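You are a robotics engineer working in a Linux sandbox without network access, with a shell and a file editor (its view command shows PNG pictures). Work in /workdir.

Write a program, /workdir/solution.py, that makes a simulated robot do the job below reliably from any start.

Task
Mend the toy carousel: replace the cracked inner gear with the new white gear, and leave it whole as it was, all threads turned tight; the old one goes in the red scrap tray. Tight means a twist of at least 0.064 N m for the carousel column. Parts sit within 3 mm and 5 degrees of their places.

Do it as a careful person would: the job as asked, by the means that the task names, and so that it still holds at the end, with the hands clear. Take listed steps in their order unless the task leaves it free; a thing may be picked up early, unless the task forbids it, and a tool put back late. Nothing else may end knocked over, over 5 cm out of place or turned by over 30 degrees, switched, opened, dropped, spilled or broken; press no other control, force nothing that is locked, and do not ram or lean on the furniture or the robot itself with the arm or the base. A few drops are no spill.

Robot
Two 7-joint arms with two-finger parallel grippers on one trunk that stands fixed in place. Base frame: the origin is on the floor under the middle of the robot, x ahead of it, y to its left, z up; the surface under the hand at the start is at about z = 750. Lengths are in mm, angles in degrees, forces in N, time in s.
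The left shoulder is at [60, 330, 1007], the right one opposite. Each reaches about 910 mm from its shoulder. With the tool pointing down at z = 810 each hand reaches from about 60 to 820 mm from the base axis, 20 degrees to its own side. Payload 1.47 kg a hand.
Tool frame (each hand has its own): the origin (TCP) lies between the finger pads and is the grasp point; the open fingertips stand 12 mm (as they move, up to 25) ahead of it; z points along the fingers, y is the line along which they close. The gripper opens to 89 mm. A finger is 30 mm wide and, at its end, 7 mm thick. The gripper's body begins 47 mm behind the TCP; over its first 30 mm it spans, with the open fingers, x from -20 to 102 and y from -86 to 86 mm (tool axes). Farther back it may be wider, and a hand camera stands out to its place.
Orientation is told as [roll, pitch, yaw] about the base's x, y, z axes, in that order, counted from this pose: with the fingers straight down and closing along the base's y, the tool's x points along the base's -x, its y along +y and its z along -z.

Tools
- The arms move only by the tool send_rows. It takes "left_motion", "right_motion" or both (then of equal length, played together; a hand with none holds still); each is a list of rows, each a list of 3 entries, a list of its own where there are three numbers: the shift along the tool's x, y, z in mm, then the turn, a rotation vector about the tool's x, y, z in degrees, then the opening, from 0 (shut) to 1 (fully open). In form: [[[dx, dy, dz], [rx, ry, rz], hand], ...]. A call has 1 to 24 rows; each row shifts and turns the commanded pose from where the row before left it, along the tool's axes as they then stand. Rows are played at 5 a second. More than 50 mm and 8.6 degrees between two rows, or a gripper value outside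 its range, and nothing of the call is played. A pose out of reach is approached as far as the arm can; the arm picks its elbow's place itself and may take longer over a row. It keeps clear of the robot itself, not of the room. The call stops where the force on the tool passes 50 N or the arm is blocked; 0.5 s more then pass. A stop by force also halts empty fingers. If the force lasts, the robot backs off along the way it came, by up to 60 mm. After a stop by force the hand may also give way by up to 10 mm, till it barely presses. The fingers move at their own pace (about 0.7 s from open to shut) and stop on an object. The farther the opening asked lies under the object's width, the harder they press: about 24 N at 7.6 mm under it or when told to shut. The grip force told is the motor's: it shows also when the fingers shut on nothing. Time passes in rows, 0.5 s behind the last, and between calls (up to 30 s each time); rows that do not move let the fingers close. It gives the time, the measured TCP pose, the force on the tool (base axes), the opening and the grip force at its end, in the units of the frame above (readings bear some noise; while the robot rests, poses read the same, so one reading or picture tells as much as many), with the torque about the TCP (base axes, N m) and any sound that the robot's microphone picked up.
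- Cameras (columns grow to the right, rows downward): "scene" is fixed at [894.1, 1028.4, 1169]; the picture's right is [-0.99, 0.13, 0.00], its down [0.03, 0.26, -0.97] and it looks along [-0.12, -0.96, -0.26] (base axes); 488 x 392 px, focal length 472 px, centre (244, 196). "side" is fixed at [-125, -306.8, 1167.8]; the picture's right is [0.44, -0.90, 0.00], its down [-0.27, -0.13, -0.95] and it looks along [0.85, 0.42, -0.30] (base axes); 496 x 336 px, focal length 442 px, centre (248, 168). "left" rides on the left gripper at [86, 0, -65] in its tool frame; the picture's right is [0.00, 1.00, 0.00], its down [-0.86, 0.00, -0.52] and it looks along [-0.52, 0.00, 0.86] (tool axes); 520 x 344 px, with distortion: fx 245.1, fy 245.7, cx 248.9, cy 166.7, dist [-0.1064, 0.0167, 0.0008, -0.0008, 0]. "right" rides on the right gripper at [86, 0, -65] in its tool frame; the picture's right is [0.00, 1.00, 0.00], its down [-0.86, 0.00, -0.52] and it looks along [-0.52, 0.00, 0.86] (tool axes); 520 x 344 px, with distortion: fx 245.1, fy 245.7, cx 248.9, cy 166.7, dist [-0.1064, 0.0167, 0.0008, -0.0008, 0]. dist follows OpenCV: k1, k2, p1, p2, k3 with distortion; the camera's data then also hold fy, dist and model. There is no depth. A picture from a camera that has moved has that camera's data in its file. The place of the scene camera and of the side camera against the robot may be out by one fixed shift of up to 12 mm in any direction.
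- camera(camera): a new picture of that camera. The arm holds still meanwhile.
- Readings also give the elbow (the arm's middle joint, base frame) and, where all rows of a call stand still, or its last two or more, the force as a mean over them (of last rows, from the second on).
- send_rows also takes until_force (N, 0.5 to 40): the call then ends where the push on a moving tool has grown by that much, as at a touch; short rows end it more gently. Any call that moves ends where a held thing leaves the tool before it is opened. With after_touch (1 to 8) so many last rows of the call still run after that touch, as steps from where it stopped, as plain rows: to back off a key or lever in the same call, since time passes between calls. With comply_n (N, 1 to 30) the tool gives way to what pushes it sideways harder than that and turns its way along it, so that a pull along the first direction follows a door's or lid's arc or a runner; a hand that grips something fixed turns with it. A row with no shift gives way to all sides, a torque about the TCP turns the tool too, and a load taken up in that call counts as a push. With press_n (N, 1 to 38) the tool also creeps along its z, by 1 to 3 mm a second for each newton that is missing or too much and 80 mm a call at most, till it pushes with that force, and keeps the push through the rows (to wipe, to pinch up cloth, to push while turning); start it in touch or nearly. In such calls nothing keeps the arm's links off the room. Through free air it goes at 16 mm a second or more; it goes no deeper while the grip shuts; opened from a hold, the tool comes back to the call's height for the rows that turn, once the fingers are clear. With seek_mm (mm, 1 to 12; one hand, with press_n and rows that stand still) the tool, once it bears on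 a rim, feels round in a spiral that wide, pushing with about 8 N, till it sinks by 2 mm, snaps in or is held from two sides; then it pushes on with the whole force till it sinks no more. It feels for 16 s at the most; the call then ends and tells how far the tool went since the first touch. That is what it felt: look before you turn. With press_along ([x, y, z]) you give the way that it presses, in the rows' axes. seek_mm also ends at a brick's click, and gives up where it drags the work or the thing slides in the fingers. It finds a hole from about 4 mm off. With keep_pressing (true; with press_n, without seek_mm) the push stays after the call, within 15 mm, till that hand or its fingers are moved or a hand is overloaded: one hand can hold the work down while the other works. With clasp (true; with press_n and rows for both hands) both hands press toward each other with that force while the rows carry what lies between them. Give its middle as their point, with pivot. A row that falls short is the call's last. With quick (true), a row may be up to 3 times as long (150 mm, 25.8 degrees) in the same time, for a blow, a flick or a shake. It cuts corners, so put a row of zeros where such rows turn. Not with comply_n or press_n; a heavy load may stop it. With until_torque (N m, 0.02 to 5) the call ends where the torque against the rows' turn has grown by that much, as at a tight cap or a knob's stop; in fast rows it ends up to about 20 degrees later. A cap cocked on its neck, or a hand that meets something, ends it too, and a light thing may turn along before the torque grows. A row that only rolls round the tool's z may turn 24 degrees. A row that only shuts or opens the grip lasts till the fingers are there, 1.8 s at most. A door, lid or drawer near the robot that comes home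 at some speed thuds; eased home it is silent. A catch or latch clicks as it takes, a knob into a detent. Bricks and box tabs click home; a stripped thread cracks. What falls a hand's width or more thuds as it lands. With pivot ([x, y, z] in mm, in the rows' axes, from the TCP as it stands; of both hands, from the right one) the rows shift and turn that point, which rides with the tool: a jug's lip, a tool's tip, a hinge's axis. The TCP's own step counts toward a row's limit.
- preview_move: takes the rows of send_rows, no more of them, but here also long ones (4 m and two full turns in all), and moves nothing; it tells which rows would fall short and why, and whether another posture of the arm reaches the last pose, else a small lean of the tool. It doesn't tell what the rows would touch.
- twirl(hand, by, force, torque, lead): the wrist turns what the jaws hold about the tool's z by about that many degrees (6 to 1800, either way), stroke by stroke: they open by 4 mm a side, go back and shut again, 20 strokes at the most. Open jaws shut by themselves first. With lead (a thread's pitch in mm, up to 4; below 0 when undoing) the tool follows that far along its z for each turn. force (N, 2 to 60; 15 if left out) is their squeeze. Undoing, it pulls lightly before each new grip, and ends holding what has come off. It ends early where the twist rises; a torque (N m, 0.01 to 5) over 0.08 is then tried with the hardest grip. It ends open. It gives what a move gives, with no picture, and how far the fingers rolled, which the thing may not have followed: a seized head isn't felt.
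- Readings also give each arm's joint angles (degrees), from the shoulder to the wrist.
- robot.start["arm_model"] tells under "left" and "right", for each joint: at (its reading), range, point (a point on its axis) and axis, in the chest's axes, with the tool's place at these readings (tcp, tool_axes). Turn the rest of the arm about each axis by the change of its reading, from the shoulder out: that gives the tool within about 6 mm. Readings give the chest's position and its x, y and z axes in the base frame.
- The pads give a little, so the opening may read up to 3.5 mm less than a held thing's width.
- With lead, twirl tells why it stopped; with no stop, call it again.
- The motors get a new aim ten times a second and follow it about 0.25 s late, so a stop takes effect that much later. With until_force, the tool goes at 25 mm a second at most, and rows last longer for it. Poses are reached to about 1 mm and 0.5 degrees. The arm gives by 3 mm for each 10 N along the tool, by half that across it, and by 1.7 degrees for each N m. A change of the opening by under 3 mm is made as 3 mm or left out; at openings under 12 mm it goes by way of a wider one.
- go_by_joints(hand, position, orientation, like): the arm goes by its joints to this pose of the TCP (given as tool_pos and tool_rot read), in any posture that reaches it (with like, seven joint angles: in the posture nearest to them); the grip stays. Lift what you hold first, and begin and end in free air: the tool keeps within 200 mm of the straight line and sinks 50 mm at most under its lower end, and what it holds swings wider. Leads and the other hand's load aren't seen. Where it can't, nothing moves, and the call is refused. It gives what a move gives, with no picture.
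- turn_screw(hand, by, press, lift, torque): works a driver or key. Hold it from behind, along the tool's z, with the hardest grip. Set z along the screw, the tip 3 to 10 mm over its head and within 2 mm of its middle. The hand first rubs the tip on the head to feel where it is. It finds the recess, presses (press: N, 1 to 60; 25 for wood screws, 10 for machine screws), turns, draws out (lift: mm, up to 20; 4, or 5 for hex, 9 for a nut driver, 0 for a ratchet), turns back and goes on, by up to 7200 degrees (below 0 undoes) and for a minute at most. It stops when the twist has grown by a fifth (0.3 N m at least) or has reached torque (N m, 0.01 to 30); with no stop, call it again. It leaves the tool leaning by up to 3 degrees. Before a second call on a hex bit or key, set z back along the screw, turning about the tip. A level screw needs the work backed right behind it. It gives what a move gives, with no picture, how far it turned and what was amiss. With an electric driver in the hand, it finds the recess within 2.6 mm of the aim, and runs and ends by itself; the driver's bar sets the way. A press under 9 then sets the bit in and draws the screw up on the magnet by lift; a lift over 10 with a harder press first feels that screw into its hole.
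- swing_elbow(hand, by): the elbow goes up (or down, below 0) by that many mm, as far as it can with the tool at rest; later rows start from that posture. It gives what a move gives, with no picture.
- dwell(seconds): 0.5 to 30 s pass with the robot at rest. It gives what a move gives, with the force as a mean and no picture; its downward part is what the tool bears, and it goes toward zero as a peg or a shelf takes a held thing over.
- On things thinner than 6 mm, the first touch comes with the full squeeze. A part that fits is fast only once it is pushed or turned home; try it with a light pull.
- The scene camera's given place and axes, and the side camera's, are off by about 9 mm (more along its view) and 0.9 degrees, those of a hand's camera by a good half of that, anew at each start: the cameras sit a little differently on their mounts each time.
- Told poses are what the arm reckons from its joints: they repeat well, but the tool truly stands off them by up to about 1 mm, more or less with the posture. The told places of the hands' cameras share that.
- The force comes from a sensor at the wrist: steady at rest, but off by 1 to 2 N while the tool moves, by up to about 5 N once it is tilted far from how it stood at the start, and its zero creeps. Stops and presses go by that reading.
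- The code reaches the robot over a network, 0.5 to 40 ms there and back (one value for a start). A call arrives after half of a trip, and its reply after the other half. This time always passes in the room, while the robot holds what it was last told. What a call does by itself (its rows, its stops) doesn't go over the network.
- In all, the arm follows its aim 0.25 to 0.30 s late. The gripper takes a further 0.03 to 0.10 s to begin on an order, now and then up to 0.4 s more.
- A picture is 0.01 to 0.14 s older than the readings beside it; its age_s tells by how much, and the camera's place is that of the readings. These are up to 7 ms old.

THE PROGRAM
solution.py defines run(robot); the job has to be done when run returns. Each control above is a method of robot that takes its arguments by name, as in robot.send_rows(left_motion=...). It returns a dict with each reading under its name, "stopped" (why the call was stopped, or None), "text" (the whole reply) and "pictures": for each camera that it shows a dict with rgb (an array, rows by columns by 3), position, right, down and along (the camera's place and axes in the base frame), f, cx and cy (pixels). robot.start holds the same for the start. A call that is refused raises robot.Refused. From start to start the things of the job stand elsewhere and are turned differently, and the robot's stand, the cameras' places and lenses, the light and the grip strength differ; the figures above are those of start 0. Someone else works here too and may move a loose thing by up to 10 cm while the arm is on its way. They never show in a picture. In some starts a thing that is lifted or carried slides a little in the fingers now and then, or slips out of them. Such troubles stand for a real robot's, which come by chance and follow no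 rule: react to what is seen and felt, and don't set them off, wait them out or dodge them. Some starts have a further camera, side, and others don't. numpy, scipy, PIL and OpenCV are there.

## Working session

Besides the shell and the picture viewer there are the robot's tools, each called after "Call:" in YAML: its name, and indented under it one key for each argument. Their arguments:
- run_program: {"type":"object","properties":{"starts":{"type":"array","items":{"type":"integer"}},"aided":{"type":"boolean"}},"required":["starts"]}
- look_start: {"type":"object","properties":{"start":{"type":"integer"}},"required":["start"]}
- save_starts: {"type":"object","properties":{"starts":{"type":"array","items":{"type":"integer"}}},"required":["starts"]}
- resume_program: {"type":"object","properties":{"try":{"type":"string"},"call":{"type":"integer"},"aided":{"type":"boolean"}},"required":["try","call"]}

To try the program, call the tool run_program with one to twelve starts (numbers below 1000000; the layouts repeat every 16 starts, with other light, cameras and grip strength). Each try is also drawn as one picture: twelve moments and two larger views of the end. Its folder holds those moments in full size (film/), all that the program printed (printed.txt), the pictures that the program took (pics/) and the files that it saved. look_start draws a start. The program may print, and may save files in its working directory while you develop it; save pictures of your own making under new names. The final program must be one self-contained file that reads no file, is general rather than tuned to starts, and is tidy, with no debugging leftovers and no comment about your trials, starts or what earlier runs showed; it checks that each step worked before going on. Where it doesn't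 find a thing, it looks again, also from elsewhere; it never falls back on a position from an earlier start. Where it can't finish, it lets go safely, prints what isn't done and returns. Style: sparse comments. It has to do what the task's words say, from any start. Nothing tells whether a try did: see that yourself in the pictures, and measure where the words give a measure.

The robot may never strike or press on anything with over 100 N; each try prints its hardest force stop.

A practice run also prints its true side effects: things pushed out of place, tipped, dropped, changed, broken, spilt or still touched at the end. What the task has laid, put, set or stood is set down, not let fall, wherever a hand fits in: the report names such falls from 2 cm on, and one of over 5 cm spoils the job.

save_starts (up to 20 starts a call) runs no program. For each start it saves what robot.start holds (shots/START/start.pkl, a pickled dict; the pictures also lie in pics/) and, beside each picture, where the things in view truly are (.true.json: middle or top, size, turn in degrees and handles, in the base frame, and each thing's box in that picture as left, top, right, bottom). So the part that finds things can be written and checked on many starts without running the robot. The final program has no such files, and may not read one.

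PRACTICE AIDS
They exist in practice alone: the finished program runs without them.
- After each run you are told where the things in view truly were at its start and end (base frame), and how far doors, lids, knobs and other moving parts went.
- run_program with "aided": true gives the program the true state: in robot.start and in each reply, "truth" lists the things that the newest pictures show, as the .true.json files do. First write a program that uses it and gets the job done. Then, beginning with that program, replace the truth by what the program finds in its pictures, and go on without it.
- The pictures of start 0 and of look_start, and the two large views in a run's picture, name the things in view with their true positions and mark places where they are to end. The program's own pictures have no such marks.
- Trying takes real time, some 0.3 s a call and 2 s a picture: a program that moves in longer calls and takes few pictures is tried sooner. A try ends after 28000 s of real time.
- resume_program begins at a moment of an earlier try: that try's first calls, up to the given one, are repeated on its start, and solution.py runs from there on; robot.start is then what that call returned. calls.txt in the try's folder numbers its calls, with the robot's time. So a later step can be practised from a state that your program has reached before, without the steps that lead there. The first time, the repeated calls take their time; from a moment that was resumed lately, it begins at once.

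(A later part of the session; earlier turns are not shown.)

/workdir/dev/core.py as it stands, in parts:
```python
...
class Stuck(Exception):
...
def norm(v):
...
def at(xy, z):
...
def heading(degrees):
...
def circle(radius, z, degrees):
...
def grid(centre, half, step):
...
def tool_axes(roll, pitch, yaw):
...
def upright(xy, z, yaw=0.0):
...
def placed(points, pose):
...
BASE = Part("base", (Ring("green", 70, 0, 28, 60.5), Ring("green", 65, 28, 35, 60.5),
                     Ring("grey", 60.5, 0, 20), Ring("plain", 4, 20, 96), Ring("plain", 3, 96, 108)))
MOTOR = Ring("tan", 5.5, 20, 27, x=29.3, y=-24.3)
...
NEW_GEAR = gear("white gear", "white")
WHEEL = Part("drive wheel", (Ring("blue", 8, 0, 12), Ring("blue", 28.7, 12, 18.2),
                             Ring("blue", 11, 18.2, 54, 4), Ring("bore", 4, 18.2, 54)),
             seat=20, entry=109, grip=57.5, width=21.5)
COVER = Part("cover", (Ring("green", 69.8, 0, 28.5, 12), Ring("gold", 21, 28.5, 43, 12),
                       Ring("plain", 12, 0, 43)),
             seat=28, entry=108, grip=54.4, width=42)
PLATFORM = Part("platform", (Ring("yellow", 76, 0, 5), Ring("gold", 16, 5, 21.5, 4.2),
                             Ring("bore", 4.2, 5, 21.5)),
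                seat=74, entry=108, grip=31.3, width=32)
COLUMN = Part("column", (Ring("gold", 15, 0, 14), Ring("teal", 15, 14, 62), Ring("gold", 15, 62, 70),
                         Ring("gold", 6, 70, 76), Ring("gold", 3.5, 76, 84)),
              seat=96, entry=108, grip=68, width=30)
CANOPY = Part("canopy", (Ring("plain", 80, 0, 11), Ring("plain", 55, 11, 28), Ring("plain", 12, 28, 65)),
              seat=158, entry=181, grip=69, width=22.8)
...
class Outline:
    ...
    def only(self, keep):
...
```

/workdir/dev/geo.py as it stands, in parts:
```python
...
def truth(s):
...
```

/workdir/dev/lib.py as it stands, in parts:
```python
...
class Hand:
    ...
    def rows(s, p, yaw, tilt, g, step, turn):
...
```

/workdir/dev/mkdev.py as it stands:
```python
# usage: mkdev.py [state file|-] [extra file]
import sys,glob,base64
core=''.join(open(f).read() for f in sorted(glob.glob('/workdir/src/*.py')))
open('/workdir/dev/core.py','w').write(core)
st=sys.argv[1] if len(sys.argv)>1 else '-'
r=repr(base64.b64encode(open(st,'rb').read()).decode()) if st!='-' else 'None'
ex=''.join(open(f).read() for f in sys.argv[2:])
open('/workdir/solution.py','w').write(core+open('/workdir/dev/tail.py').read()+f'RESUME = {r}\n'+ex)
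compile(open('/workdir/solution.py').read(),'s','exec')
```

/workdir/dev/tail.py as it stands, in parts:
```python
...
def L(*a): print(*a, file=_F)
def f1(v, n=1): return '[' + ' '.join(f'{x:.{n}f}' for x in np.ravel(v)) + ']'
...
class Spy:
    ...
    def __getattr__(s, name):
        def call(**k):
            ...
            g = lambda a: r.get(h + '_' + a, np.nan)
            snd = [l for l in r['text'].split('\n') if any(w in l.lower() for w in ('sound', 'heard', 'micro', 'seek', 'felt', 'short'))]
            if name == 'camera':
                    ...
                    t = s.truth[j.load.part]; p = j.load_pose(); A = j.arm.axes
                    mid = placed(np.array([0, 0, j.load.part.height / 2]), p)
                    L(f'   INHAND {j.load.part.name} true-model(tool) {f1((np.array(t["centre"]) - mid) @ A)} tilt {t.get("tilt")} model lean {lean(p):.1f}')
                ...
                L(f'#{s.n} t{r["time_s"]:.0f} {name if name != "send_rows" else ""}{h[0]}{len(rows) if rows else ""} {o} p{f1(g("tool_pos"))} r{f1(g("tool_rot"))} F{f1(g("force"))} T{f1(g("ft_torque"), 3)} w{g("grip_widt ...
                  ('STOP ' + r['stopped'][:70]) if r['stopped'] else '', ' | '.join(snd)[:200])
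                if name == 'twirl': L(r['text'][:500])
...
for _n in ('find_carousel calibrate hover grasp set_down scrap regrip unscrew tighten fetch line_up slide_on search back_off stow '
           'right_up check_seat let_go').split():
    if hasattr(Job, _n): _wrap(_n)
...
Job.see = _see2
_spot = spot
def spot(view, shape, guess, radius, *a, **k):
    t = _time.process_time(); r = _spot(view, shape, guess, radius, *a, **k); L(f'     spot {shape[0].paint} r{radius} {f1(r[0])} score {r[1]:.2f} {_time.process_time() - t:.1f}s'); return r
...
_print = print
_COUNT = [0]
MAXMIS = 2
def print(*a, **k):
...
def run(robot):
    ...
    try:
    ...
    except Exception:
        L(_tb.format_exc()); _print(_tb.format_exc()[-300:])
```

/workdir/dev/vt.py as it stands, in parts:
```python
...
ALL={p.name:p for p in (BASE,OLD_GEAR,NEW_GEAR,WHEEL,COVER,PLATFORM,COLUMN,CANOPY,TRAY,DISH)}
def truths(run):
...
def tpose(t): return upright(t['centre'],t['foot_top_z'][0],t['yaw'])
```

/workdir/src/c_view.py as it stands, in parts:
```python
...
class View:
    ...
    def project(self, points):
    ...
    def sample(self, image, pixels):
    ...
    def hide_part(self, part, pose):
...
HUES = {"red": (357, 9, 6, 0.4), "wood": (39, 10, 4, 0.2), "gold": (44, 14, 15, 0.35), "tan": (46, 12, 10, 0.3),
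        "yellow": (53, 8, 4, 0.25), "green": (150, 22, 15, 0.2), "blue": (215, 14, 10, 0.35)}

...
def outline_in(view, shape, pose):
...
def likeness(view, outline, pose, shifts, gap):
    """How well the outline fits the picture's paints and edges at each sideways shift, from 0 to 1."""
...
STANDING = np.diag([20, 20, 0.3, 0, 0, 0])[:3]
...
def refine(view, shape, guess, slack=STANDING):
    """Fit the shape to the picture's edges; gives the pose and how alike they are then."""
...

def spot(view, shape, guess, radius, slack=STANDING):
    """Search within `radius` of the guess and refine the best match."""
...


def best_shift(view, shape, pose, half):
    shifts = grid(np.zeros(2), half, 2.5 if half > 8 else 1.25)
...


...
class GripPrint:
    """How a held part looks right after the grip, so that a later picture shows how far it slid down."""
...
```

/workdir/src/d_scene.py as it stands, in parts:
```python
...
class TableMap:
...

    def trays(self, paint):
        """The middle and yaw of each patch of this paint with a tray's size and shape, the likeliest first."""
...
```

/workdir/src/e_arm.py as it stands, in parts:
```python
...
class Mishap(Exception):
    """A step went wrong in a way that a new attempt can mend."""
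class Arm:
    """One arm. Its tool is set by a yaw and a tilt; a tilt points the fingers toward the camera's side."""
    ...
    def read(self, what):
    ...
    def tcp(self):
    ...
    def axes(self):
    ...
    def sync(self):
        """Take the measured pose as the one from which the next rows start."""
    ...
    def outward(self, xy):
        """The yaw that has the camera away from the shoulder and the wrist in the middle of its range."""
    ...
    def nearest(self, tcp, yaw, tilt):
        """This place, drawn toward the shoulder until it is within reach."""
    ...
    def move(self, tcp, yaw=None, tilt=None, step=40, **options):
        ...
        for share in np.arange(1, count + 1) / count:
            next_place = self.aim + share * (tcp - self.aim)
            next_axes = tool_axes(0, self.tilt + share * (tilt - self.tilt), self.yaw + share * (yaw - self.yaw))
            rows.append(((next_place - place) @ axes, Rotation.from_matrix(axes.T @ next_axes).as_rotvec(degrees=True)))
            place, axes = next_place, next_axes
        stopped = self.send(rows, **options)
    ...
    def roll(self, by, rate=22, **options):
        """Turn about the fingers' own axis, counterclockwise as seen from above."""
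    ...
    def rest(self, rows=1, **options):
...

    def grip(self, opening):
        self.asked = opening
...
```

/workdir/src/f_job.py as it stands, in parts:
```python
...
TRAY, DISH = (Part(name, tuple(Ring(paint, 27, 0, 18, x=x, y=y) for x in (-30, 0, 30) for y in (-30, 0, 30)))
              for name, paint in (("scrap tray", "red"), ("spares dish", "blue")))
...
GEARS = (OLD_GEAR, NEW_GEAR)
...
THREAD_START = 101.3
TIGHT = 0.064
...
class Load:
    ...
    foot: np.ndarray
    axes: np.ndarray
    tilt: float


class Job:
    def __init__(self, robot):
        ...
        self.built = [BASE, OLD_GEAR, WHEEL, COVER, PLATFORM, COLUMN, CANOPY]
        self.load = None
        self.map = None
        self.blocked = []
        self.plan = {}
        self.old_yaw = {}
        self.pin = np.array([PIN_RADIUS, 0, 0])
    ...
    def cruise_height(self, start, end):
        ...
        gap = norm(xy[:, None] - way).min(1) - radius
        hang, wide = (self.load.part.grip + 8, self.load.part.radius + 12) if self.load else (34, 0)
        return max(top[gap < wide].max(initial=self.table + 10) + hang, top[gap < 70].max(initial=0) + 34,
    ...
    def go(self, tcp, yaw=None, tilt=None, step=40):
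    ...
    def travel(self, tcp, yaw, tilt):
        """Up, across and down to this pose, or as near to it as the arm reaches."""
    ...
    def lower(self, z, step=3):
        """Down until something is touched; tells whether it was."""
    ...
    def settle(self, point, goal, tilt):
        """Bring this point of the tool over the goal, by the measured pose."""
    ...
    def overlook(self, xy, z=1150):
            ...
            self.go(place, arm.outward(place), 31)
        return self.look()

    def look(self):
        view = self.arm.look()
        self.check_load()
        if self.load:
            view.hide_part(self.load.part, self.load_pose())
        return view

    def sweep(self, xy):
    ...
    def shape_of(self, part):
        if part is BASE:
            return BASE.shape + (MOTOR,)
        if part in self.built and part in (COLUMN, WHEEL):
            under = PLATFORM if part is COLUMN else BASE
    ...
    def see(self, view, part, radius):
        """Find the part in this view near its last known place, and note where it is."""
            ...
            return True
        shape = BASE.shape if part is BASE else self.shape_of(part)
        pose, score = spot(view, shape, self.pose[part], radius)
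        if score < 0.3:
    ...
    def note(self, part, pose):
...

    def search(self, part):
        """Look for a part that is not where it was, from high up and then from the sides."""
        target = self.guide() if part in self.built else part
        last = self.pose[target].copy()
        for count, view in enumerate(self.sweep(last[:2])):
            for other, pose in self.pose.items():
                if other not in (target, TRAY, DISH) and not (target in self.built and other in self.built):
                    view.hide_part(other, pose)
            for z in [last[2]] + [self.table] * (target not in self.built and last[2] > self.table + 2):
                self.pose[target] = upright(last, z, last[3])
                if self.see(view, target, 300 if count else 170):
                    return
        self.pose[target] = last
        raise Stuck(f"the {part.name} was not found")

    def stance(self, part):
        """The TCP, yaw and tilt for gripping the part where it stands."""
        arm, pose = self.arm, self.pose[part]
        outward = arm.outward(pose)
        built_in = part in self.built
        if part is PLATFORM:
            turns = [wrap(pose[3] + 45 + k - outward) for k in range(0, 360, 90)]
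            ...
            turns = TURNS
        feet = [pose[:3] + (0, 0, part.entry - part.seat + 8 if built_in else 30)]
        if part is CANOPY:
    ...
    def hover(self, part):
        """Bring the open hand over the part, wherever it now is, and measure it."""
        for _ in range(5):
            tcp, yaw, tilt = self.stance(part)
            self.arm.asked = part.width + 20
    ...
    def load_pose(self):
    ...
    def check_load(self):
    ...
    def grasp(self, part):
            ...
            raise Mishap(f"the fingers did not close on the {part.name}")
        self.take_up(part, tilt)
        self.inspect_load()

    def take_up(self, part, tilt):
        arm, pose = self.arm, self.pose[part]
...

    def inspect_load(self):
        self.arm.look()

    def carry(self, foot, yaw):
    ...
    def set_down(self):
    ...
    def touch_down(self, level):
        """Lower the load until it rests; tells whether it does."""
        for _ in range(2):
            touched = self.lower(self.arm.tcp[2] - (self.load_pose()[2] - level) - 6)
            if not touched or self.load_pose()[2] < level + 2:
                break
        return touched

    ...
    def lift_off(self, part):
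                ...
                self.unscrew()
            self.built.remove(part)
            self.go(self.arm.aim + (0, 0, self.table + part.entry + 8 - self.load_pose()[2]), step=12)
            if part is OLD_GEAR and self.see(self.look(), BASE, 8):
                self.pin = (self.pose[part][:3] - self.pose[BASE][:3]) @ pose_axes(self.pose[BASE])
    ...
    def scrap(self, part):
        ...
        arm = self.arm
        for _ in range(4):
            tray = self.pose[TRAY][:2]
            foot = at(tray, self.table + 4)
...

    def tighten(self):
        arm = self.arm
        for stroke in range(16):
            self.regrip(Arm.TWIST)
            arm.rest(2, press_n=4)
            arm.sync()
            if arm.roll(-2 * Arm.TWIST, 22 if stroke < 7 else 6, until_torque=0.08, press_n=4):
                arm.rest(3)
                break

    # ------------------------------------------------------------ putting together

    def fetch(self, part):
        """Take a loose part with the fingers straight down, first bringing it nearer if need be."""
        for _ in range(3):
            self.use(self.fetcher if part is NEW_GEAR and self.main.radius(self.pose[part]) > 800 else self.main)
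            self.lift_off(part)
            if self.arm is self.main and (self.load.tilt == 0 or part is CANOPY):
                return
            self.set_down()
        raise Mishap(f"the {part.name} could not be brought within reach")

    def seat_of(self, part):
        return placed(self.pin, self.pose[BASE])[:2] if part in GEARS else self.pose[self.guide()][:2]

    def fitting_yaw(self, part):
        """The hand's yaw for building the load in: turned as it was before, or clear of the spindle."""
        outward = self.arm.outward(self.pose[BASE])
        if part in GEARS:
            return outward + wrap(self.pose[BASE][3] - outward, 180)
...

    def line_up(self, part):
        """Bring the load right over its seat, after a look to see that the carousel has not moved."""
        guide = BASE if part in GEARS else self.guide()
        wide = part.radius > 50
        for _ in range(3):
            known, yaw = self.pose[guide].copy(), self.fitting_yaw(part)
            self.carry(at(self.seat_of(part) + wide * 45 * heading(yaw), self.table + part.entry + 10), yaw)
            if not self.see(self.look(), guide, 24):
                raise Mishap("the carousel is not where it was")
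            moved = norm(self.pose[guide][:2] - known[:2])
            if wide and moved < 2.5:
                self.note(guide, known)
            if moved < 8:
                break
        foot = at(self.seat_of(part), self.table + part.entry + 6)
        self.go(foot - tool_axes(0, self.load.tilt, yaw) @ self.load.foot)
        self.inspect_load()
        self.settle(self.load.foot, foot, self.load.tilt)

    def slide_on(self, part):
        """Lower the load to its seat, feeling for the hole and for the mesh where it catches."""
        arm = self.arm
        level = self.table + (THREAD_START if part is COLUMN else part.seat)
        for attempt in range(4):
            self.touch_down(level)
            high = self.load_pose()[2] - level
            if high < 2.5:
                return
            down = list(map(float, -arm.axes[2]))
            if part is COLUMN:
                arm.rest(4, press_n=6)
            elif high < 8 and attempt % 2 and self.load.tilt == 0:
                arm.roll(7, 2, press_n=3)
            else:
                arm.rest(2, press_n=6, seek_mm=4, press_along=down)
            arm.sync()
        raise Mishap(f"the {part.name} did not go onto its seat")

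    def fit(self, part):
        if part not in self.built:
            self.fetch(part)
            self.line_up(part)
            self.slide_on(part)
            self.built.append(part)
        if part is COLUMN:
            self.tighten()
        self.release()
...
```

```bash
cd /workdir; python - <<'EOF'
def rep(a,b):
    global s
    assert a in s, a
    s=s.replace(a,b)
def between(a,b,new):
    global s
    i=s.index(a); j=s.index(b,i); s=s[:i]+new+s[j:]
p='src/c_view.py'; s=open(p).read()
rep('"yellow": (53, 8, 4, 0.25), "green": (150, 22, 15, 0.2)','"yellow": (52, 9, 4, 0.25), "green": (132, 45, 27, 0.16)')
between('def spot(','def best_shift','''def matches(view, shape, guess, radius, slack=STANDING):
    """The refined fits within `radius` of the guess with their scores, the best first."""
    candidates = []
    rim = circle(max(30, shape[0].outer), 20, np.arange(0, 360, 30.0))
    for tile in grid(guess, radius + 24, 50):
        pose = np.r_[tile, guess[2:]]
        if view.sample(view.clear, view.project(placed(rim, pose))).any():
            candidates.append(best_shift(view, shape, pose, min(radius, 25)))
    candidates.sort(key=lambda c: -c[1])
    fits = [refine(view, shape, pose, slack) for pose, score in candidates[:5] if score > 0.6 * candidates[0][1] > 0]
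    return sorted(fits, key=lambda fit: -fit[1]) or [(guess, 0.0)]


def spot(view, shape, guess, radius, slack=STANDING):
    return matches(view, shape, guess, radius, slack)[0]


def still_there(view, shape, pose):
    """Whether what little shows of a mostly hidden shape is where it was."""
    outline = outline_in(view, shape, pose)
    outline = outline.only(view.sample(view.clear, view.project(placed(outline.points, pose))) > 0.9)
    if len(outline.points) < 10:
        return False
    shifts = grid(np.zeros(2), 8, 1)
    scores = likeness(view, outline, pose, shifts, 1.5)
    return scores[norm(shifts) < 2.5].max() > max(0.22, 0.85 * scores.max())


''')
open(p,'w').write(s)

p='src/e_arm.py'; s=open(p).read()
rep('''            next_place = self.aim + share * (tcp - self.aim)
            next_axes = tool_axes(0, self.tilt + share * (tilt - self.tilt), self.yaw + share * (yaw - self.yaw))
''','''            next_yaw, next_tilt = self.yaw + share * (yaw - self.yaw), self.tilt + share * (tilt - self.tilt)
            next_place, next_axes = self.aim + share * (tcp - self.aim), tool_axes(0, next_tilt, next_yaw)
            if share < 1 and count * step > 80 and step > 20:
                reachable = self.nearest(next_place, next_yaw, next_tilt) - place
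                next_place = place + reachable * min(1, 49 / (norm(reachable) + 1e-6))
''')
rep('''            rows.append(((next_place - place) @ axes, Rotation.from_matrix(axes.T @ next_axes).as_rotvec(degrees=True)))
''','''            pieces = int(norm(next_place - place) // 49.5) + 1
            rows += [((next_place - place) @ axes / pieces, (0, 0, 0))] * (pieces - 1)
            rows.append(((next_place - place) @ axes / pieces,
                         Rotation.from_matrix(axes.T @ next_axes).as_rotvec(degrees=True)))
''')
rep('''            if share < 1 and count * step > 80 and step > 20:
                reachable = self.nearest(next_place, next_yaw, next_tilt) - place
                next_place = place + reachable * min(1, 49 / (norm(reachable) + 1e-6))
''','''            if share < 1 and step > 20:
                next_place = self.nearest(next_place, next_yaw, next_tilt)
''')
rep('''    def grip(self, opening):''','''    def twist(self):
        """The torque about the fingers' axis that resists a clockwise turn."""
        return -self.read("ft_torque") @ self.axes[:, 2]

    def grip(self, opening):''')
open(p,'w').write(s)

p='src/f_job.py'; s=open(p).read()
rep('''    axes: np.ndarray
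    tilt: float
''','''    axes: np.ndarray
    tilt: float
    print: GripPrint = None
    drop: float = 0.0
''')
rep('''        self.take_up(part, tilt)
        self.inspect_load()
''','''        self.take_up(part, tilt)
        self.load.print = GripPrint(arm.look(), part.shape, self.load_pose(), arm.tcp, arm.axes)
''')
rep('''    def inspect_load(self):
        self.arm.look()
''','''    def measure_slide(self, view):
        arm, load = self.arm, self.load
        if load.print:
            drop, match = load.print.drop(view, arm.tcp, arm.axes)
            if match > 0.42 and abs(drop - load.drop) > 0.8:
                load.foot = load.foot - (drop - load.drop) * arm.axes[2]
                load.drop = drop
''')
rep('''        if self.load:
            view.hide_part(self.load.part, self.load_pose())''','''        if self.load:
            self.measure_slide(view)
            view.hide_part(self.load.part, self.load_pose())''')
rep('''[0])
            self.inspect_load()
''','''[0])
            self.look()
''')
rep('''            self.built.remove(part)
            self.go(self.arm.aim + (0, 0, self.table + part.entry + 8 - self.load_pose()[2]), step=12)
''','''            self.go(self.arm.aim + (0, 0, self.table + part.entry + 12 - self.load_pose()[2]), step=12)
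            self.built.remove(part)
''')
rep("part.entry - part.seat + 8 if built_in","part.entry - part.seat + 12 if built_in")
rep("self.load.part.grip + 8, self","self.load.part.grip + 14, self")
rep('''            self.load = None
            self.pose[part] = upright(pose, self.table, pose[3])
            raise''','''            self.load = None
            if part not in self.built:
                self.pose[part] = upright(pose, self.table, pose[3])
            raise''')
between('    def search(self, part):','    def stance','''    def search(self, part):
        """Look for a part that is not where it was, from high up and then from the sides."""
        target = self.guide() if part in self.built else part
        last, shape = self.pose[target], self.shape_of(target)
        heights = {last[2]} if target in self.built else {self.table} | ({self.table + 4} if target in GEARS else set())
        for count, view in enumerate(self.sweep(last[:2])):
            for other, pose in self.pose.items():
                if other not in (target, TRAY, DISH) and not (target in self.built and other in self.built):
                    view.hide_part(other, pose)
            fits = [fit for z in heights for fit in matches(view, shape, upright(last, z, last[3]), 300 if count else 170)]
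            for pose, score in sorted(fits, key=lambda fit: -fit[1]):
                if score > 0.3 and self.map.is_open(pose) and all(norm(pose[:2] - xy) > 8 for xy in self.mistaken):
                    self.mistaken.append(pose[:2].copy())
                    if target in GEARS:
                        in_tray = any(norm(pose[:2] - self.pose[tray][:2]) < 45 for tray in (TRAY, DISH))
                        pose[2] = self.table + 4 * in_tray
                    self.note(target, pose)
                    return
        raise Stuck(f"the {part.name} was not found")

''')
rep("        self.plan = {}\n","        self.mistaken = []\n        self.screwed_in = 0.0\n        self.plan = {}\n")
rep('''        """Bring the open hand over the part, wherever it now is, and measure it."""
''','''        """Bring the open hand over the part, wherever it now is, and measure it."""
        self.mistaken = []
''')
rep('''        shape = BASE.shape if part is BASE else self.shape_of(part)
        pose, score = spot(view, shape, self.pose[part], radius)''','''        pose, score = spot(view, self.shape_of(part), self.pose[part], radius)''')
rep('''        if part is BASE:
            return BASE.shape + (MOTOR,)
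''','')
between('    def tighten(self):','    # ------------------------------------------------------------ putting','''    def tighten(self):
        arm = self.arm
        for _ in range(16):
            self.regrip(Arm.TWIST)
            end = arm.yaw - 2 * Arm.TWIST
            while arm.yaw > end + 8:
                start, rate = arm.yaw, 22 if self.screwed_in < 1250 else 6
                stopped = arm.roll(end - start, rate, until_torque=0.05, press_n=3)
                self.screwed_in += start - arm.yaw
                self.check_load()
                if stopped and self.snug(end - 20):
                    return
                if not stopped or arm.yaw > start - 1:
                    break
        raise Stuck("the column does not come tight")

    def snug(self, end):
        """Turn on by single degrees while the thread resists; tells whether it came tight."""
        arm, twists = self.arm, []
        while arm.yaw > end:
            arm.roll(-1.0)
            twists.append(arm.twist())
            if twists[-1] > 2 * TIGHT or len(twists) > 20 and np.median(twists[-12:]) > 1.3 * TIGHT:
                return True
            if len(twists) > 2 and max(twists[-3:]) < 0.3 * TIGHT:
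                break
        return False

''')
between('    def line_up(self, part):','    def slide_on','''    def line_up(self, part):
        """Bring the load right over its seat, after a look to see that the carousel has not moved."""
        guide = BASE if part in GEARS else self.guide()
        wide = part.radius > 50
        for aside in (40, 20, 60) if wide else (0, 0, 0):
            known, yaw = self.pose[guide].copy(), self.fitting_yaw(part)
            self.carry(at(self.seat_of(part) + aside * heading(yaw), self.table + part.entry + 14), yaw)
            view = self.look()
            if (still_there(view, self.shape_of(guide), known) if wide
                    else self.see(view, guide, 24) and norm(self.pose[guide][:2] - known[:2]) < 8):
                break
        else:
            self.set_down()
            self.visit(guide)
            raise Mishap("the carousel was not where it had been")
        foot = at(self.seat_of(part), self.table + part.entry + 8)
        self.go(foot - tool_axes(0, self.load.tilt, yaw) @ self.load.foot)
        self.settle(self.load.foot, foot, self.load.tilt)

    def visit(self, part):
        """Find a part and measure it from close above."""
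        self.mistaken = []
        for _ in range(5):
            known = self.pose[part].copy()
            self.travel(at(known, known[2] + max(part.grip, 80) + 50), self.arm.outward(known), 0)
            if not self.see(self.look(), part, 24):
                self.search(part)
            elif norm(self.pose[part][:2] - known[:2]) < 10:
                return
        raise Stuck(f"the {part.name} was not found")

''')
between('    def slide_on','    def fit(','''    def slide_on(self, part):
        """Lower the load to its seat, feeling for the hole and for the mesh where it catches."""
        arm = self.arm
        level = self.table + (THREAD_START if part is COLUMN else part.seat)
        rolls = [-14, 7] if part in (NEW_GEAR, WHEEL) else []
        for _ in range(5):
            self.touch_down(level)
            if 2.5 < self.load_pose()[2] - level < 16:
                self.look()
            high = self.load_pose()[2] - level
            if high < 2.5:
                return
            if part is COLUMN:
                arm.rest(4, press_n=6)
            elif high < min(16, part.entry - part.seat - 7) and part is not CANOPY:
                if not rolls:
                    return
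                arm.roll(rolls.pop(), 2, press_n=3)
            else:
                threaded_on = high < part.entry - part.seat - 7
                arm.rest(2, press_n=6, seek_mm=2 if threaded_on else 4, press_along=list(map(float, -arm.axes[2])))
            arm.sync()
            self.check_load()
        raise Mishap(f"the {part.name} did not go onto its seat")

''')
rep('''            touched = self.lower(self.arm.tcp[2] - (self.load_pose()[2] - level) - 6)
            if not touched or self.load_pose()[2] < level + 2:
                break
''','''            start = self.arm.tcp[2]
            touched = self.lower(start - (self.load_pose()[2] - level) - 7)
            if not touched or self.load_pose()[2] < level + 2 or self.arm.tcp[2] > start - 1:
                break
''')
rep("for _ in range(2):\n            start = self.arm.tcp[2]","for _ in range(4):\n            start = self.arm.tcp[2]")
rep('''            self.built.append(part)
        if part is COLUMN:''','''            self.built.append(part)
            self.screwed_in = 0.0
        if part is COLUMN:''')
open(p,'w').write(s)
p='src/d_scene.py'; s=open(p).read()
rep('''    def trays(self, paint):''','''    def is_open(self, xy):
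        """Whether a part could stand here: on the table and not in the clutter."""
        near = norm(self.cells - xy[:2]) < 10
        return (self.room[near] > 0).any()

    def trays(self, paint):''')
open(p,'w').write(s)
p='dev/tail.py'; s=open(p).read()
rep("mid = placed(np.array([0, 0, j.load.part.height / 2]), p)","mid = placed(np.array([0, 0, (63 if j.load.part is PLATFORM else j.load.part.height) / 2]), p)")
rep("_spot = spot\n",'''_drop = GripPrint.drop
def _drop2(self, *a):
    r = _drop(self, *a); L(f'   drop {r[0]:.1f} match {r[1]:.2f}'); return r
GripPrint.drop = _drop2
_still = still_there
def still_there(*a):
    r = _still(*a); L('   still_there', r); return r
_matches = matches
def matches(view, shape, guess, radius, *a, **k):
    r = _matches(view, shape, guess, radius, *a, **k)
    if radius > 130: L('     matches', *[f'{f1(p[:3], 0)} {s:.2f}' for p, s in r])
    return r
_spot = spot
''')
rep("'right_up check_seat let_go'","'right_up check_seat let_go visit snug'")
rep("MAXMIS = 2","MAXMIS = 4")
rep("L(_tb.format_exc()); _print(_tb.format_exc()[-300:])","L(_tb.format_exc()); _print(_tb.format_exc()[-120:])")
rep("('sound', 'heard', 'micro', 'seek', 'felt', 'short')","('sound', 'heard', 'micro', 'short', 'thud', 'click', 'crack ', 'cracks')")
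rep("r['stopped'][:70]","r['stopped'].split('): ')[-1][:90].replace('the force on the tool changed by as much', 'TOUCH')")
open(p,'w').write(s)
EOF
python dev/mkdev.py; cat > /tmp/a.py <<'EOF'
import sys; sys.path.insert(0,'/workdir/dev')
from vt import *
for run,n,part in (('017_start2',435,COVER),('017_start2',385,BASE),('017_start2',466,COVER)):
    n,t,w,load=[t for t in truths(run) if t[0]>=n-1][0]
    v=view(run,n,w); v.hide_part(ALL[load],tpose(t[load]))
    print(n,[bool(still_there(v,part.shape,tpose(t[part.name])+(dx,dy,-1,0,0,0))) for dx,dy in ((0,0),(5,0),(0,5),(-5,0),(0,-5),(20,0),(0,20),(-20,0),(40,-40))])
EOF
python /tmp/a.py; grep -n "def touch_down" -A10 src/f_job.py
```

```text
435 [True, False, False, False, False, False, False, False, False]
384 [True, True, False, False, False, False, False, False, False]
468 [True, False, False, False, False, False, False, False, False]
488:    def touch_down(self, level):
489-        """Lower the load until it rests; tells whether it does."""
490-        for _ in range(4):
491-            start = self.arm.tcp[2]
492-            touched = self.lower(start - (self.load_pose()[2] - level) - 7)
493-            if not touched or self.load_pose()[2] < level + 2 or self.arm.tcp[2] > start - 1:
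494-                break
495-        return touched
496-
497-    # ------------------------------------------------------------ taking apart
498-
```

Call:
run_program:
  starts: [17,20,21,22,24,26,28,30]
  aided: true

```text
start 17: the program ran to its end; ended at 615 s after 541 calls; force stops 0; side effects: none; picture: runs/019_start17/film.png
truly, at the start (base frame, mm): carousel base middle [479.0, 370.0, 804.0], turned -72.0 degrees; white gear middle [476.0, 582.0, 766.0], turned -85.0 degrees; carousel cover middle [479.0, 370.0, 799.0], turned -72.0 degrees; horse platform middle [479.0, 370.0, 855.0], turned -72.0 degrees; striped canopy middle [479.0, 370.0, 941.0], turned -72.0 degrees; carousel column middle [479.0, 370.0, 888.0], turned -72.0 degrees; scrap tray top [532.0, 147.0, 754.0], turned -79.0 degrees; red scrap tray middle [532.0, 147.0, 759.0], turned -79.0 degrees; blue spares dish middle [476.0, 582.0, 759.0], turned -85.0 degrees
truly, at the end (base frame, mm): carousel base middle [490.0, 388.0, 804.0], turned -73.0 degrees; white gear middle [501.0, 353.0, 782.0], turned 172.0 degrees; carousel cover middle [491.0, 388.0, 799.0], turned -74.0 degrees; horse platform middle [490.0, 388.0, 855.0], turned -75.0 degrees; striped canopy middle [490.0, 388.0, 941.0], turned -72.0 degrees; carousel column middle [490.0, 388.0, 888.0], turned 104.0 degrees; cracked inner gear middle [534.0, 147.0, 766.0], turned -24.0 degrees; scrap tray top [532.0, 147.0, 754.0], turned -79.0 degrees; blue spares dish middle [476.0, 582.0, 759.0], turned -85.0 degrees
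truly, parts that move: drive stick turns from 0 (shut) to 25 (open) degrees: -0 at the start, -0 to -0 on the way, -0 at the end; front wheels turns from 0 (shut) to 360 (open) degrees: 0 at the start, 0 to 0 on the way, 0 at the end; rear wheels turns from 0 (shut) to 360 (open) degrees: 0 at the start, 0 to 0 on the way, 0 at the end

start 20: the program ran to its end; ended at 703 s after 611 calls; force stops 0; side effects: none; picture: runs/019_start20/film.png
truly, at the start (base frame, mm): carousel base middle [642.0, -142.0, 804.0], turned -139.0 degrees; white gear middle [819.0, 165.0, 766.0], turned -159.0 degrees; carousel cover middle [642.0, -142.0, 799.0], turned -139.0 degrees; horse platform middle [642.0, -142.0, 855.0], turned -139.0 degrees; striped canopy middle [642.0, -142.0, 941.0], turned -139.0 degrees; carousel column middle [642.0, -142.0, 888.0], turned -139.0 degrees; scrap tray top [485.0, -232.0, 754.0], turned -125.0 degrees; red scrap tray middle [485.0, -232.0, 759.0], turned -125.0 degrees
truly, at the end (base frame, mm): carousel base middle [643.0, -141.0, 804.0], turned -139.0 degrees; white gear middle [616.0, -165.0, 782.0], turned 174.0 degrees; blue drive wheel middle [644.0, -141.0, 797.0], turned -140.0 degrees; carousel cover middle [643.0, -141.0, 799.0], turned -139.0 degrees; horse platform middle [644.0, -141.0, 855.0], turned -140.0 degrees; striped canopy middle [643.0, -141.0, 941.0], turned -140.0 degrees; carousel column middle [643.0, -141.0, 888.0], turned 61.0 degrees; cracked inner gear middle [482.0, -232.0, 766.0], turned -167.0 degrees; scrap tray top [485.0, -232.0, 754.0], turned -125.0 degrees
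truly, parts that move: rear wheels turns from 0 (shut) to 360 (open) degrees: 0 at the start, 0 to 0 on the way, 0 at the end; drive stick turns from 0 (shut) to 25 (open) degrees: -0 at the start, -0 to -0 on the way, -0 at the end; front wheels turns from 0 (shut) to 360 (open) degrees: 0 at the start, 0 to 0 on the way, 0 at the end; light button slides from 0 (shut) to 3 (open) mm: -0 at the start, -0 to -0 on the way, -0 at the end; pink box lid turns from 0 (shut) to 115 (open) degrees: -0 at the start, -0 to -0 on the way, -0 at the end; blue pencil case lid turns from 0 (shut) to 115 (open) degrees: -0 at the start, -0 to -0 on the way, -0 at the end

start 21: the program ran to its end; ended at 507 s after 476 calls; force stops 0; side effects: carousel worn is still touched; picture: runs/019_start21/film.png
truly, at the start (base frame, mm): carousel base middle [647.0, 126.0, 804.0], turned -132.0 degrees; white gear middle [759.0, 356.0, 766.0], turned -75.0 degrees; carousel cover middle [647.0, 126.0, 799.0], turned -132.0 degrees; horse platform middle [647.0, 126.0, 855.0], turned -132.0 degrees; striped canopy middle [647.0, 126.0, 941.0], turned -132.0 degrees; carousel column middle [647.0, 126.0, 888.0], turned -132.0 degrees; scrap tray top [697.0, -118.0, 754.0], turned -51.0 degrees; red scrap tray middle [697.0, -118.0, 759.0], turned -51.0 degrees
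truly, at the end (base frame, mm): carousel base middle [642.0, 130.0, 804.0], turned -132.0 degrees; white gear middle [759.0, 356.0, 766.0], turned -75.0 degrees; blue drive wheel middle [592.0, -26.0, 777.0], turned -166.0 degrees; carousel cover middle [599.0, 287.0, 771.0], turned -113.0 degrees; horse platform middle [625.0, 448.0, 781.0], turned -124.0 degrees; striped canopy middle [799.0, 199.0, 782.0], turned -123.0 degrees; carousel column middle [686.0, 6.0, 792.0], turned 2.0 degrees; cracked inner gear middle [593.0, -51.0, 1132.0], turned 170.0 degrees; scrap tray top [697.0, -118.0, 754.0], turned -51.0 degrees; red scrap tray middle [697.0, -118.0, 759.0], turned -51.0 degrees
truly, parts that move: drive stick turns from 0 (shut) to 25 (open) degrees: -0 at the start, -0 to -0 on the way, -0 at the end; front wheels turns from 0 (shut) to 360 (open) degrees: 0 at the start, 0 to 0 on the way, 0 at the end; rear wheels turns from 0 (shut) to 360 (open) degrees: 0 at the start, 0 to 0 on the way, 0 at the end
the cracked gear could not be set in the tray; trying again
the cracked gear could not be set in the tray; trying again
the cracked gear could not be set in the tray; trying again
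the cracked gear could not be set in the tray; trying again
^^^^^^^^^^^^^^^^^^^^^^^^^^^^^^^^^^^
SystemError: dev limit: the cracked gear could not be set in the tray; trying again

start 22: the program ran to its end; ended at 738 s after 591 calls; force stops 0; side effects: none; picture: runs/019_start22/film.png
truly, at the start (base frame, mm): carousel base middle [631.0, -63.0, 804.0], turned -92.0 degrees; white gear middle [821.0, 85.0, 766.0], turned -148.0 degrees; carousel cover middle [631.0, -63.0, 799.0], turned -92.0 degrees; horse platform middle [631.0, -63.0, 855.0], turned -92.0 degrees; striped canopy middle [631.0, -63.0, 941.0], turned -92.0 degrees; carousel column middle [631.0, -63.0, 888.0], turned -92.0 degrees; scrap tray top [568.0, -263.0, 754.0], turned -139.0 degrees; red scrap tray middle [568.0, -263.0, 759.0], turned -139.0 degrees
truly, at the end (base frame, mm): carousel base middle [631.0, -63.0, 804.0], turned -92.0 degrees; white gear middle [630.0, -99.0, 782.0], turned -67.0 degrees; carousel cover middle [630.0, -62.0, 799.0], turned -97.0 degrees; horse platform middle [631.0, -62.0, 855.0], turned -83.0 degrees; striped canopy middle [631.0, -62.0, 941.0], turned -92.0 degrees; carousel column middle [631.0, -63.0, 888.0], turned 65.0 degrees; cracked inner gear middle [566.0, -263.0, 766.0], turned -172.0 degrees; scrap tray top [568.0, -263.0, 754.0], turned -139.0 degrees
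truly, parts that move: drive stick turns from 0 (shut) to 25 (open) degrees: -0 at the start, -0 to -0 on the way, -0 at the end; rear wheels turns from 0 (shut) to 360 (open) degrees: 0 at the start, 0 to 0 on the way, 0 at the end; front wheels turns from 0 (shut) to 360 (open) degrees: 0 at the start, 0 to 0 on the way, 0 at the end; pink box lid turns from 0 (shut) to 115 (open) degrees: -0 at the start, -0 to -0 on the way, -0 at the end; blue pencil case lid turns from 0 (shut) to 115 (open) degrees: -0 at the start, -0 to -0 on the way, -0 at the end
the cover slipped out of the fingers; trying again

start 24: the program ran to its end; ended at 671 s after 586 calls; force stops 0; side effects: none; picture: runs/019_start24/film.png
truly, at the start (base frame, mm): carousel base middle [679.0, 58.0, 804.0], turned 164.0 degrees; white gear middle [921.0, 201.0, 766.0], turned -135.0 degrees; carousel cover middle [679.0, 58.0, 799.0], turned 164.0 degrees; horse platform middle [679.0, 58.0, 855.0], turned 164.0 degrees; striped canopy middle [679.0, 58.0, 941.0], turned 164.0 degrees; carousel column middle [679.0, 58.0, 888.0], turned 164.0 degrees; scrap tray top [541.0, -152.0, 754.0], turned -108.0 degrees; red scrap tray middle [541.0, -152.0, 759.0], turned -108.0 degrees
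truly, at the end (base frame, mm): carousel base middle [673.0, 50.0, 804.0], turned 158.0 degrees; white gear middle [640.0, 64.0, 782.0], turned -147.0 degrees; carousel cover middle [673.0, 49.0, 799.0], turned 157.0 degrees; horse platform middle [674.0, 50.0, 855.0], turned 165.0 degrees; striped canopy middle [674.0, 50.0, 941.0], turned 165.0 degrees; carousel column middle [673.0, 50.0, 888.0], turned -21.0 degrees; cracked inner gear middle [540.0, -151.0, 766.0], turned 134.0 degrees; scrap tray top [541.0, -152.0, 754.0], turned -108.0 degrees
truly, parts that move: drive stick turns from 0 (shut) to 25 (open) degrees: -0 at the start, -0 to -0 on the way, -0 at the end; rear wheels turns from 0 (shut) to 360 (open) degrees: 0 at the start, 0 to 0 on the way, 0 at the end; front wheels turns from 0 (shut) to 360 (open) degrees: 0 at the start, 0 to 0 on the way, 0 at the end
the cracked gear is no longer between the fingers; trying again

start 26: the program ran to its end; ended at 329 s after 282 calls; force stops 0; side effects: none; picture: runs/019_start26/film.png
truly, at the start (base frame, mm): carousel base middle [674.0, -14.0, 804.0], turned -121.0 degrees; white gear middle [862.0, 73.0, 766.0], turned -125.0 degrees; carousel cover middle [674.0, -14.0, 799.0], turned -121.0 degrees; horse platform middle [674.0, -14.0, 855.0], turned -121.0 degrees; striped canopy middle [674.0, -14.0, 941.0], turned -121.0 degrees; carousel column middle [674.0, -14.0, 888.0], turned -121.0 degrees; scrap tray top [595.0, -237.0, 754.0], turned -145.0 degrees; red scrap tray middle [595.0, -237.0, 759.0], turned -145.0 degrees
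truly, at the end (base frame, mm): carousel base middle [673.0, -15.0, 804.0], turned -121.0 degrees; white gear middle [862.0, 73.0, 766.0], turned -125.0 degrees; blue drive wheel middle [579.0, -454.0, 777.0], turned 178.0 degrees; carousel cover middle [450.0, -303.0, 771.0], turned -124.0 degrees; horse platform middle [499.0, -111.0, 781.0], turned -109.0 degrees; striped canopy middle [706.0, -367.0, 782.0], turned -151.0 degrees; carousel column middle [707.0, -198.0, 792.0], turned 45.0 degrees; cracked inner gear middle [654.0, -47.0, 782.0], turned -121.0 degrees; scrap tray top [595.0, -237.0, 754.0], turned -145.0 degrees; rear wheels middle [727.0, -509.0, 765.0], turned to 0.0 degrees (shut 0.0, open 360.0); radio car middle [773.0, -485.0, 777.0], turned 27.0 degrees; red scrap tray middle [595.0, -237.0, 759.0], turned -145.0 degrees; plush flower middle [808.0, -241.0, 768.0]; striped plush pig middle [872.0, -307.0, 776.0]; remote control middle [898.0, -361.0, 761.0], turned 179.0 degrees; pink box lid middle [835.0, -715.0, 778.0], turned to -0.0 degrees (shut 0.0, open 115.0)
truly, parts that move: drive stick turns from 0 (shut) to 25 (open) degrees: -0 at the start, -0 to -0 on the way, -0 at the end; rear wheels turns from 0 (shut) to 360 (open) degrees: 0 at the start, 0 to 0 on the way, 0 at the end; front wheels turns from 0 (shut) to 360 (open) degrees: 0 at the start, 0 to 0 on the way, 0 at the end; pink box lid turns from 0 (shut) to 115 (open) degrees: -0 at the start, -0 to -0 on the way, -0 at the end
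Not finished: the cracked gear is out of reach

start 28: the program ran to its end; ended at 737 s after 734 calls; force stops 0; side effects: none; picture: runs/019_start28/film.png
truly, at the start (base frame, mm): carousel base middle [302.0, 600.0, 804.0], turned -87.0 degrees; white gear middle [380.0, 822.0, 766.0], turned -70.0 degrees; carousel cover middle [302.0, 600.0, 799.0], turned -87.0 degrees; horse platform middle [302.0, 600.0, 855.0], turned -87.0 degrees; striped canopy middle [302.0, 600.0, 941.0], turned -87.0 degrees; carousel column middle [302.0, 600.0, 888.0], turned -87.0 degrees; scrap tray top [420.0, 342.0, 754.0], turned -110.0 degrees
truly, at the end (base frame, mm): carousel base middle [316.0, 595.0, 804.0], turned -93.0 degrees; white gear middle [314.0, 558.0, 782.0], turned -34.0 degrees; carousel cover middle [316.0, 594.0, 799.0], turned -94.0 degrees; horse platform middle [316.0, 595.0, 855.0], turned 7.0 degrees; striped canopy middle [316.0, 594.0, 941.0], turned -87.0 degrees; carousel column middle [316.0, 595.0, 889.0], turned 119.0 degrees; cracked inner gear middle [420.0, 340.0, 766.0], turned 179.0 degrees; scrap tray top [420.0, 342.0, 754.0], turned -110.0 degrees; red scrap tray middle [420.0, 342.0, 759.0], turned -110.0 degrees
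truly, parts that move: drive stick turns from 0 (shut) to 25 (open) degrees: -0 at the start, -0 to -0 on the way, -0 at the end; rear wheels turns from 0 (shut) to 360 (open) degrees: 0 at the start, 0 to 0 on the way, 0 at the end; front wheels turns from 0 (shut) to 360 (open) degrees: 0 at the start, 0 to 0 on the way, 0 at the end

start 30: the program ran to its end; ended at 751 s after 676 calls; force stops 0; side effects: carousel column is still touched; picture: runs/019_start30/film.png
truly, at the start (base frame, mm): carousel base middle [628.0, 159.0, 804.0], turned -170.0 degrees; white gear middle [863.0, 265.0, 766.0], turned -157.0 degrees; carousel cover middle [628.0, 159.0, 799.0], turned -170.0 degrees; horse platform middle [628.0, 159.0, 855.0], turned -170.0 degrees; striped canopy middle [628.0, 159.0, 941.0], turned -170.0 degrees; carousel column middle [628.0, 159.0, 888.0], turned -170.0 degrees; scrap tray top [559.0, -46.0, 754.0], turned -107.0 degrees; red scrap tray middle [559.0, -46.0, 759.0], turned -107.0 degrees
truly, at the end (base frame, mm): carousel base middle [625.0, 157.0, 804.0], turned -170.0 degrees; white gear middle [590.0, 150.0, 782.0], turned -101.0 degrees; carousel cover middle [625.0, 156.0, 799.0], turned -171.0 degrees; horse platform middle [626.0, 156.0, 855.0], turned -168.0 degrees; striped canopy middle [779.0, 70.0, 782.0], turned -173.0 degrees; carousel column middle [627.0, 154.0, 900.0], turned 38.0 degrees; cracked inner gear middle [558.0, -47.0, 766.0], turned 140.0 degrees; scrap tray top [559.0, -46.0, 754.0], turned -107.0 degrees; red scrap tray middle [559.0, -46.0, 759.0], turned -107.0 degrees; blue spares dish middle [863.0, 265.0, 759.0], turned -157.0 degrees; plush flower middle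 [808.0, -100.0, 768.0]; artificial plant middle [900.0, 0.0, 781.0], turned -180.0 degrees; striped plush pig middle [871.0, -166.0, 776.0]
truly, parts that move: front wheels turns from 0 (shut) to 360 (open) degrees: 0 at the start, 0 to 0 on the way, 0 at the end; rear wheels turns from 0 (shut) to 360 (open) degrees: 0 at the start, 0 to 0 on the way, 0 at the end
the column did not go onto its seat; trying again
the column did not go onto its seat; trying again
the column did not go onto its seat; trying again
the column did not go onto its seat; trying again
      ^^^^^^^^^^^^^^^^^^^^^^^^^^^^^^^^^^^^^^^
SystemError: dev limit: the column did not go onto its seat; trying again
```

```bash
cd /workdir; cat > dev/sumr.py <<'EOF'
import sys,re,glob,numpy as np
for d in sys.argv[1:]:
    L=open(d+'/log.txt').read().split('\n'); T={}
    try: T={t[0]:t[1] for t in map(eval,open(d+'/truth.txt'))}
    except Exception: pass
    out=[]; last=None; base=None; cur=''; tw=[]; slide=None
    for l in L:
        m=re.match(r'#(\d+) pic',l)
        if m and 'base' in T.get(int(m[1]),{}):
            b=T[int(m[1])]['base']; base=np.array(b['centre'][:2]+[b['yaw']])
            if last is None: last=base
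        if l.startswith('===') or l is L[-1] or l.startswith('> tighten'):
            if base is not None and np.abs(base-last).max()>2.5: out.append(f'B{(base-last).astype(int).tolist()}'.replace(' ',''))
            last=base
            if l.startswith('==='): w=l.split(); out.append('|'+w[1][:3]+':'+w[2][:4]+'@'+w[-1])
        m=re.match(r'   drop (\S+) match (\S+)',l)
        if m and abs(float(m[1]))>1 and (m[1],)!=slide: out.append(f'd{m[1]}/{m[2]}'); slide=(m[1],)
        if 'seek_mm' in l: out.append('seek'+re.search(r'p\[\S+ \S+ (\d+)',l)[1])
        elif 'press_n=6' in l: out.append('press')
        elif 'press_n=3' in l and 'until_torque' not in l: out.append('roll')
        if l.startswith('PRINT'): out.append('"'+l[6:].replace('; trying again','')+'"')
        if l.startswith('> search'): out.append('search')
        if 'still_there False' in l: out.append('nostill')
        if l.startswith('> regrip'):
            if out and out[-1].startswith('rg'): out[-1]=f'rg{int(out[-1][2:])+1}'
            else: out.append('rg1')
        if l.startswith('> '): cur=l
        if cur.startswith('> snug') and re.match(r'#\d+ t',l) and float(re.search(r' f(\S+)',l)[1])>5: tw.append(re.search(r'T\[\S+ \S+ (\S+)\]',l)[1][:-1].replace('0.','.'))
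        elif tw: out.append('snug('+' '.join(tw[-6:])+f' n{len(tw)})'); tw=[]
        if any(w in l.lower() for w in('thud','click','cracks','sound')): out.append('SND:'+l[-50:])
    print(d.split('/')[-1],*out,'\n')
EOF
python dev/sumr.py runs/019_*
```

```text
019_start17 |rem:cano@32 |rem:colu@57 rg10 B[9,13,1] |rem:plat@170 |rem:cove@197 |rem:driv@221 |scr:crac@247 d1.5/0.45 |fit:whit@283 d-1.5/0.59 seek803 |fit:driv@312 seek826 |fit:cove@341 |fit:plat@369 seek854 |fit:colu@399 rg7 snug(.09 .10 .10 .10 .10 .29 n21) B[2,3,-3] |fit:cano@512 

019_start20 |rem:cano@92 |rem:colu@117 rg10 |rem:plat@217 |rem:cove@249 |rem:driv@276 |scr:crac@302 |fit:whit@334 d1.5/0.56 seek804 |fit:driv@393 seek828 |fit:cove@421 |fit:plat@452 |fit:colu@479 rg7 snug(.10 .10 .09 .09 .10 .38 n20) |fit:cano@581 

019_start21 |rem:cano@33 |rem:colu@59 rg10 B[-4,3,1] |rem:plat@164 |rem:cove@195 |rem:driv@222 d-5.0/0.49 |scr:crac@246 d11.8/0.18 d-5.0/0.19 d11.8/0.16 d-5.0/0.05 d4.8/0.18 "the cracked gear could not be set in the tray" d-2.0/0.07 d-3.2/0.46 d-2.5/0.56 d-4.2/0.43 "the cracked gear could not be set in the tray" d-2.0/0.45 d-2.8/0.40 "the cracked gear could not be set in the tray" d-1.2/0.79 d-2.0/0.61 "the cracked gear could not be set in the tray" d1.5/0.69 "the cracked gear could not be set in the tray" 

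019_start22 |rem:cano@64 |rem:colu@86 rg10 |rem:plat@195 |rem:cove@222 "the cover slipped out of the fingers" |rem:driv@267 |scr:crac@291 d11.5/0.22 |fit:whit@327 |fit:driv@383 seek826 |fit:cove@417 |fit:plat@444 seek878 seek855 |fit:colu@475 rg7 snug(.10 .12 .11 .12 .12 .13 n15) |fit:cano@562 

019_start24 |rem:cano@33 |rem:colu@55 rg10 B[-3,-2,-3] |rem:plat@162 |rem:cove@198 |rem:driv@225 |scr:crac@248 "the cracked gear is no longer between the fingers" |fit:whit@289 d1.5/0.85 seek803 |fit:driv@344 seek825 |fit:cove@374 |fit:plat@405 seek877 seek855 |fit:colu@440 rg2 snug(.01 .01 .00 .00 n4) rg1 snug(.01 .01 .00 n3) rg1 snug(.00 .00 -.01 .00 n4) rg1 snug(.01 .02 .00 .01 .00 .00 n6) rg2 snug(.10 .09 .11 .09 .11 .14 n18) B[-1,-5,-4] |fit:cano@559 

019_start26 |rem:cano@64 |rem:colu@88 rg10 |rem:plat@204 |rem:cove@229 |rem:driv@256 |scr:crac@282 "Not finished: the cracked gear is out of reach" 

019_start28 |rem:cano@32 |rem:colu@55 rg10 |rem:plat@168 |rem:cove@198 |rem:driv@230 |scr:crac@255 d11.8/0.10 |fit:whit@289 roll |fit:driv@323 seek828 |fit:cove@354 d7.2/0.47 |fit:plat@382 d-1.5/0.45 seek854 |fit:colu@413 rg3 snug(.03 .03 .03 .03 .02 .01 n145) rg2 snug(.03 .02 .01 .01 .01 .02 n53) rg2 snug(.10 .11 .10 .12 .12 .13 n9) B[10,-4,-5] |fit:cano@705 

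019_start30 |rem:cano@33 |rem:colu@58 rg10 |rem:plat@153 |rem:cove@178 |rem:driv@202 d1.2/0.53 |scr:crac@228 |fit:whit@260 d2.8/0.56 d-1.5/0.32 |fit:driv@308 |fit:cove@339 |fit:plat@368 seek878 seek856 |fit:colu@408 press press press press press "the column did not go onto its seat" press press press press press "the column did not go onto its seat" press press press press press "the column did not go onto its seat" press press press press press "the column did not go onto its seat" d1.2/0.66 press press press press press "the column did not go onto its seat" 
```

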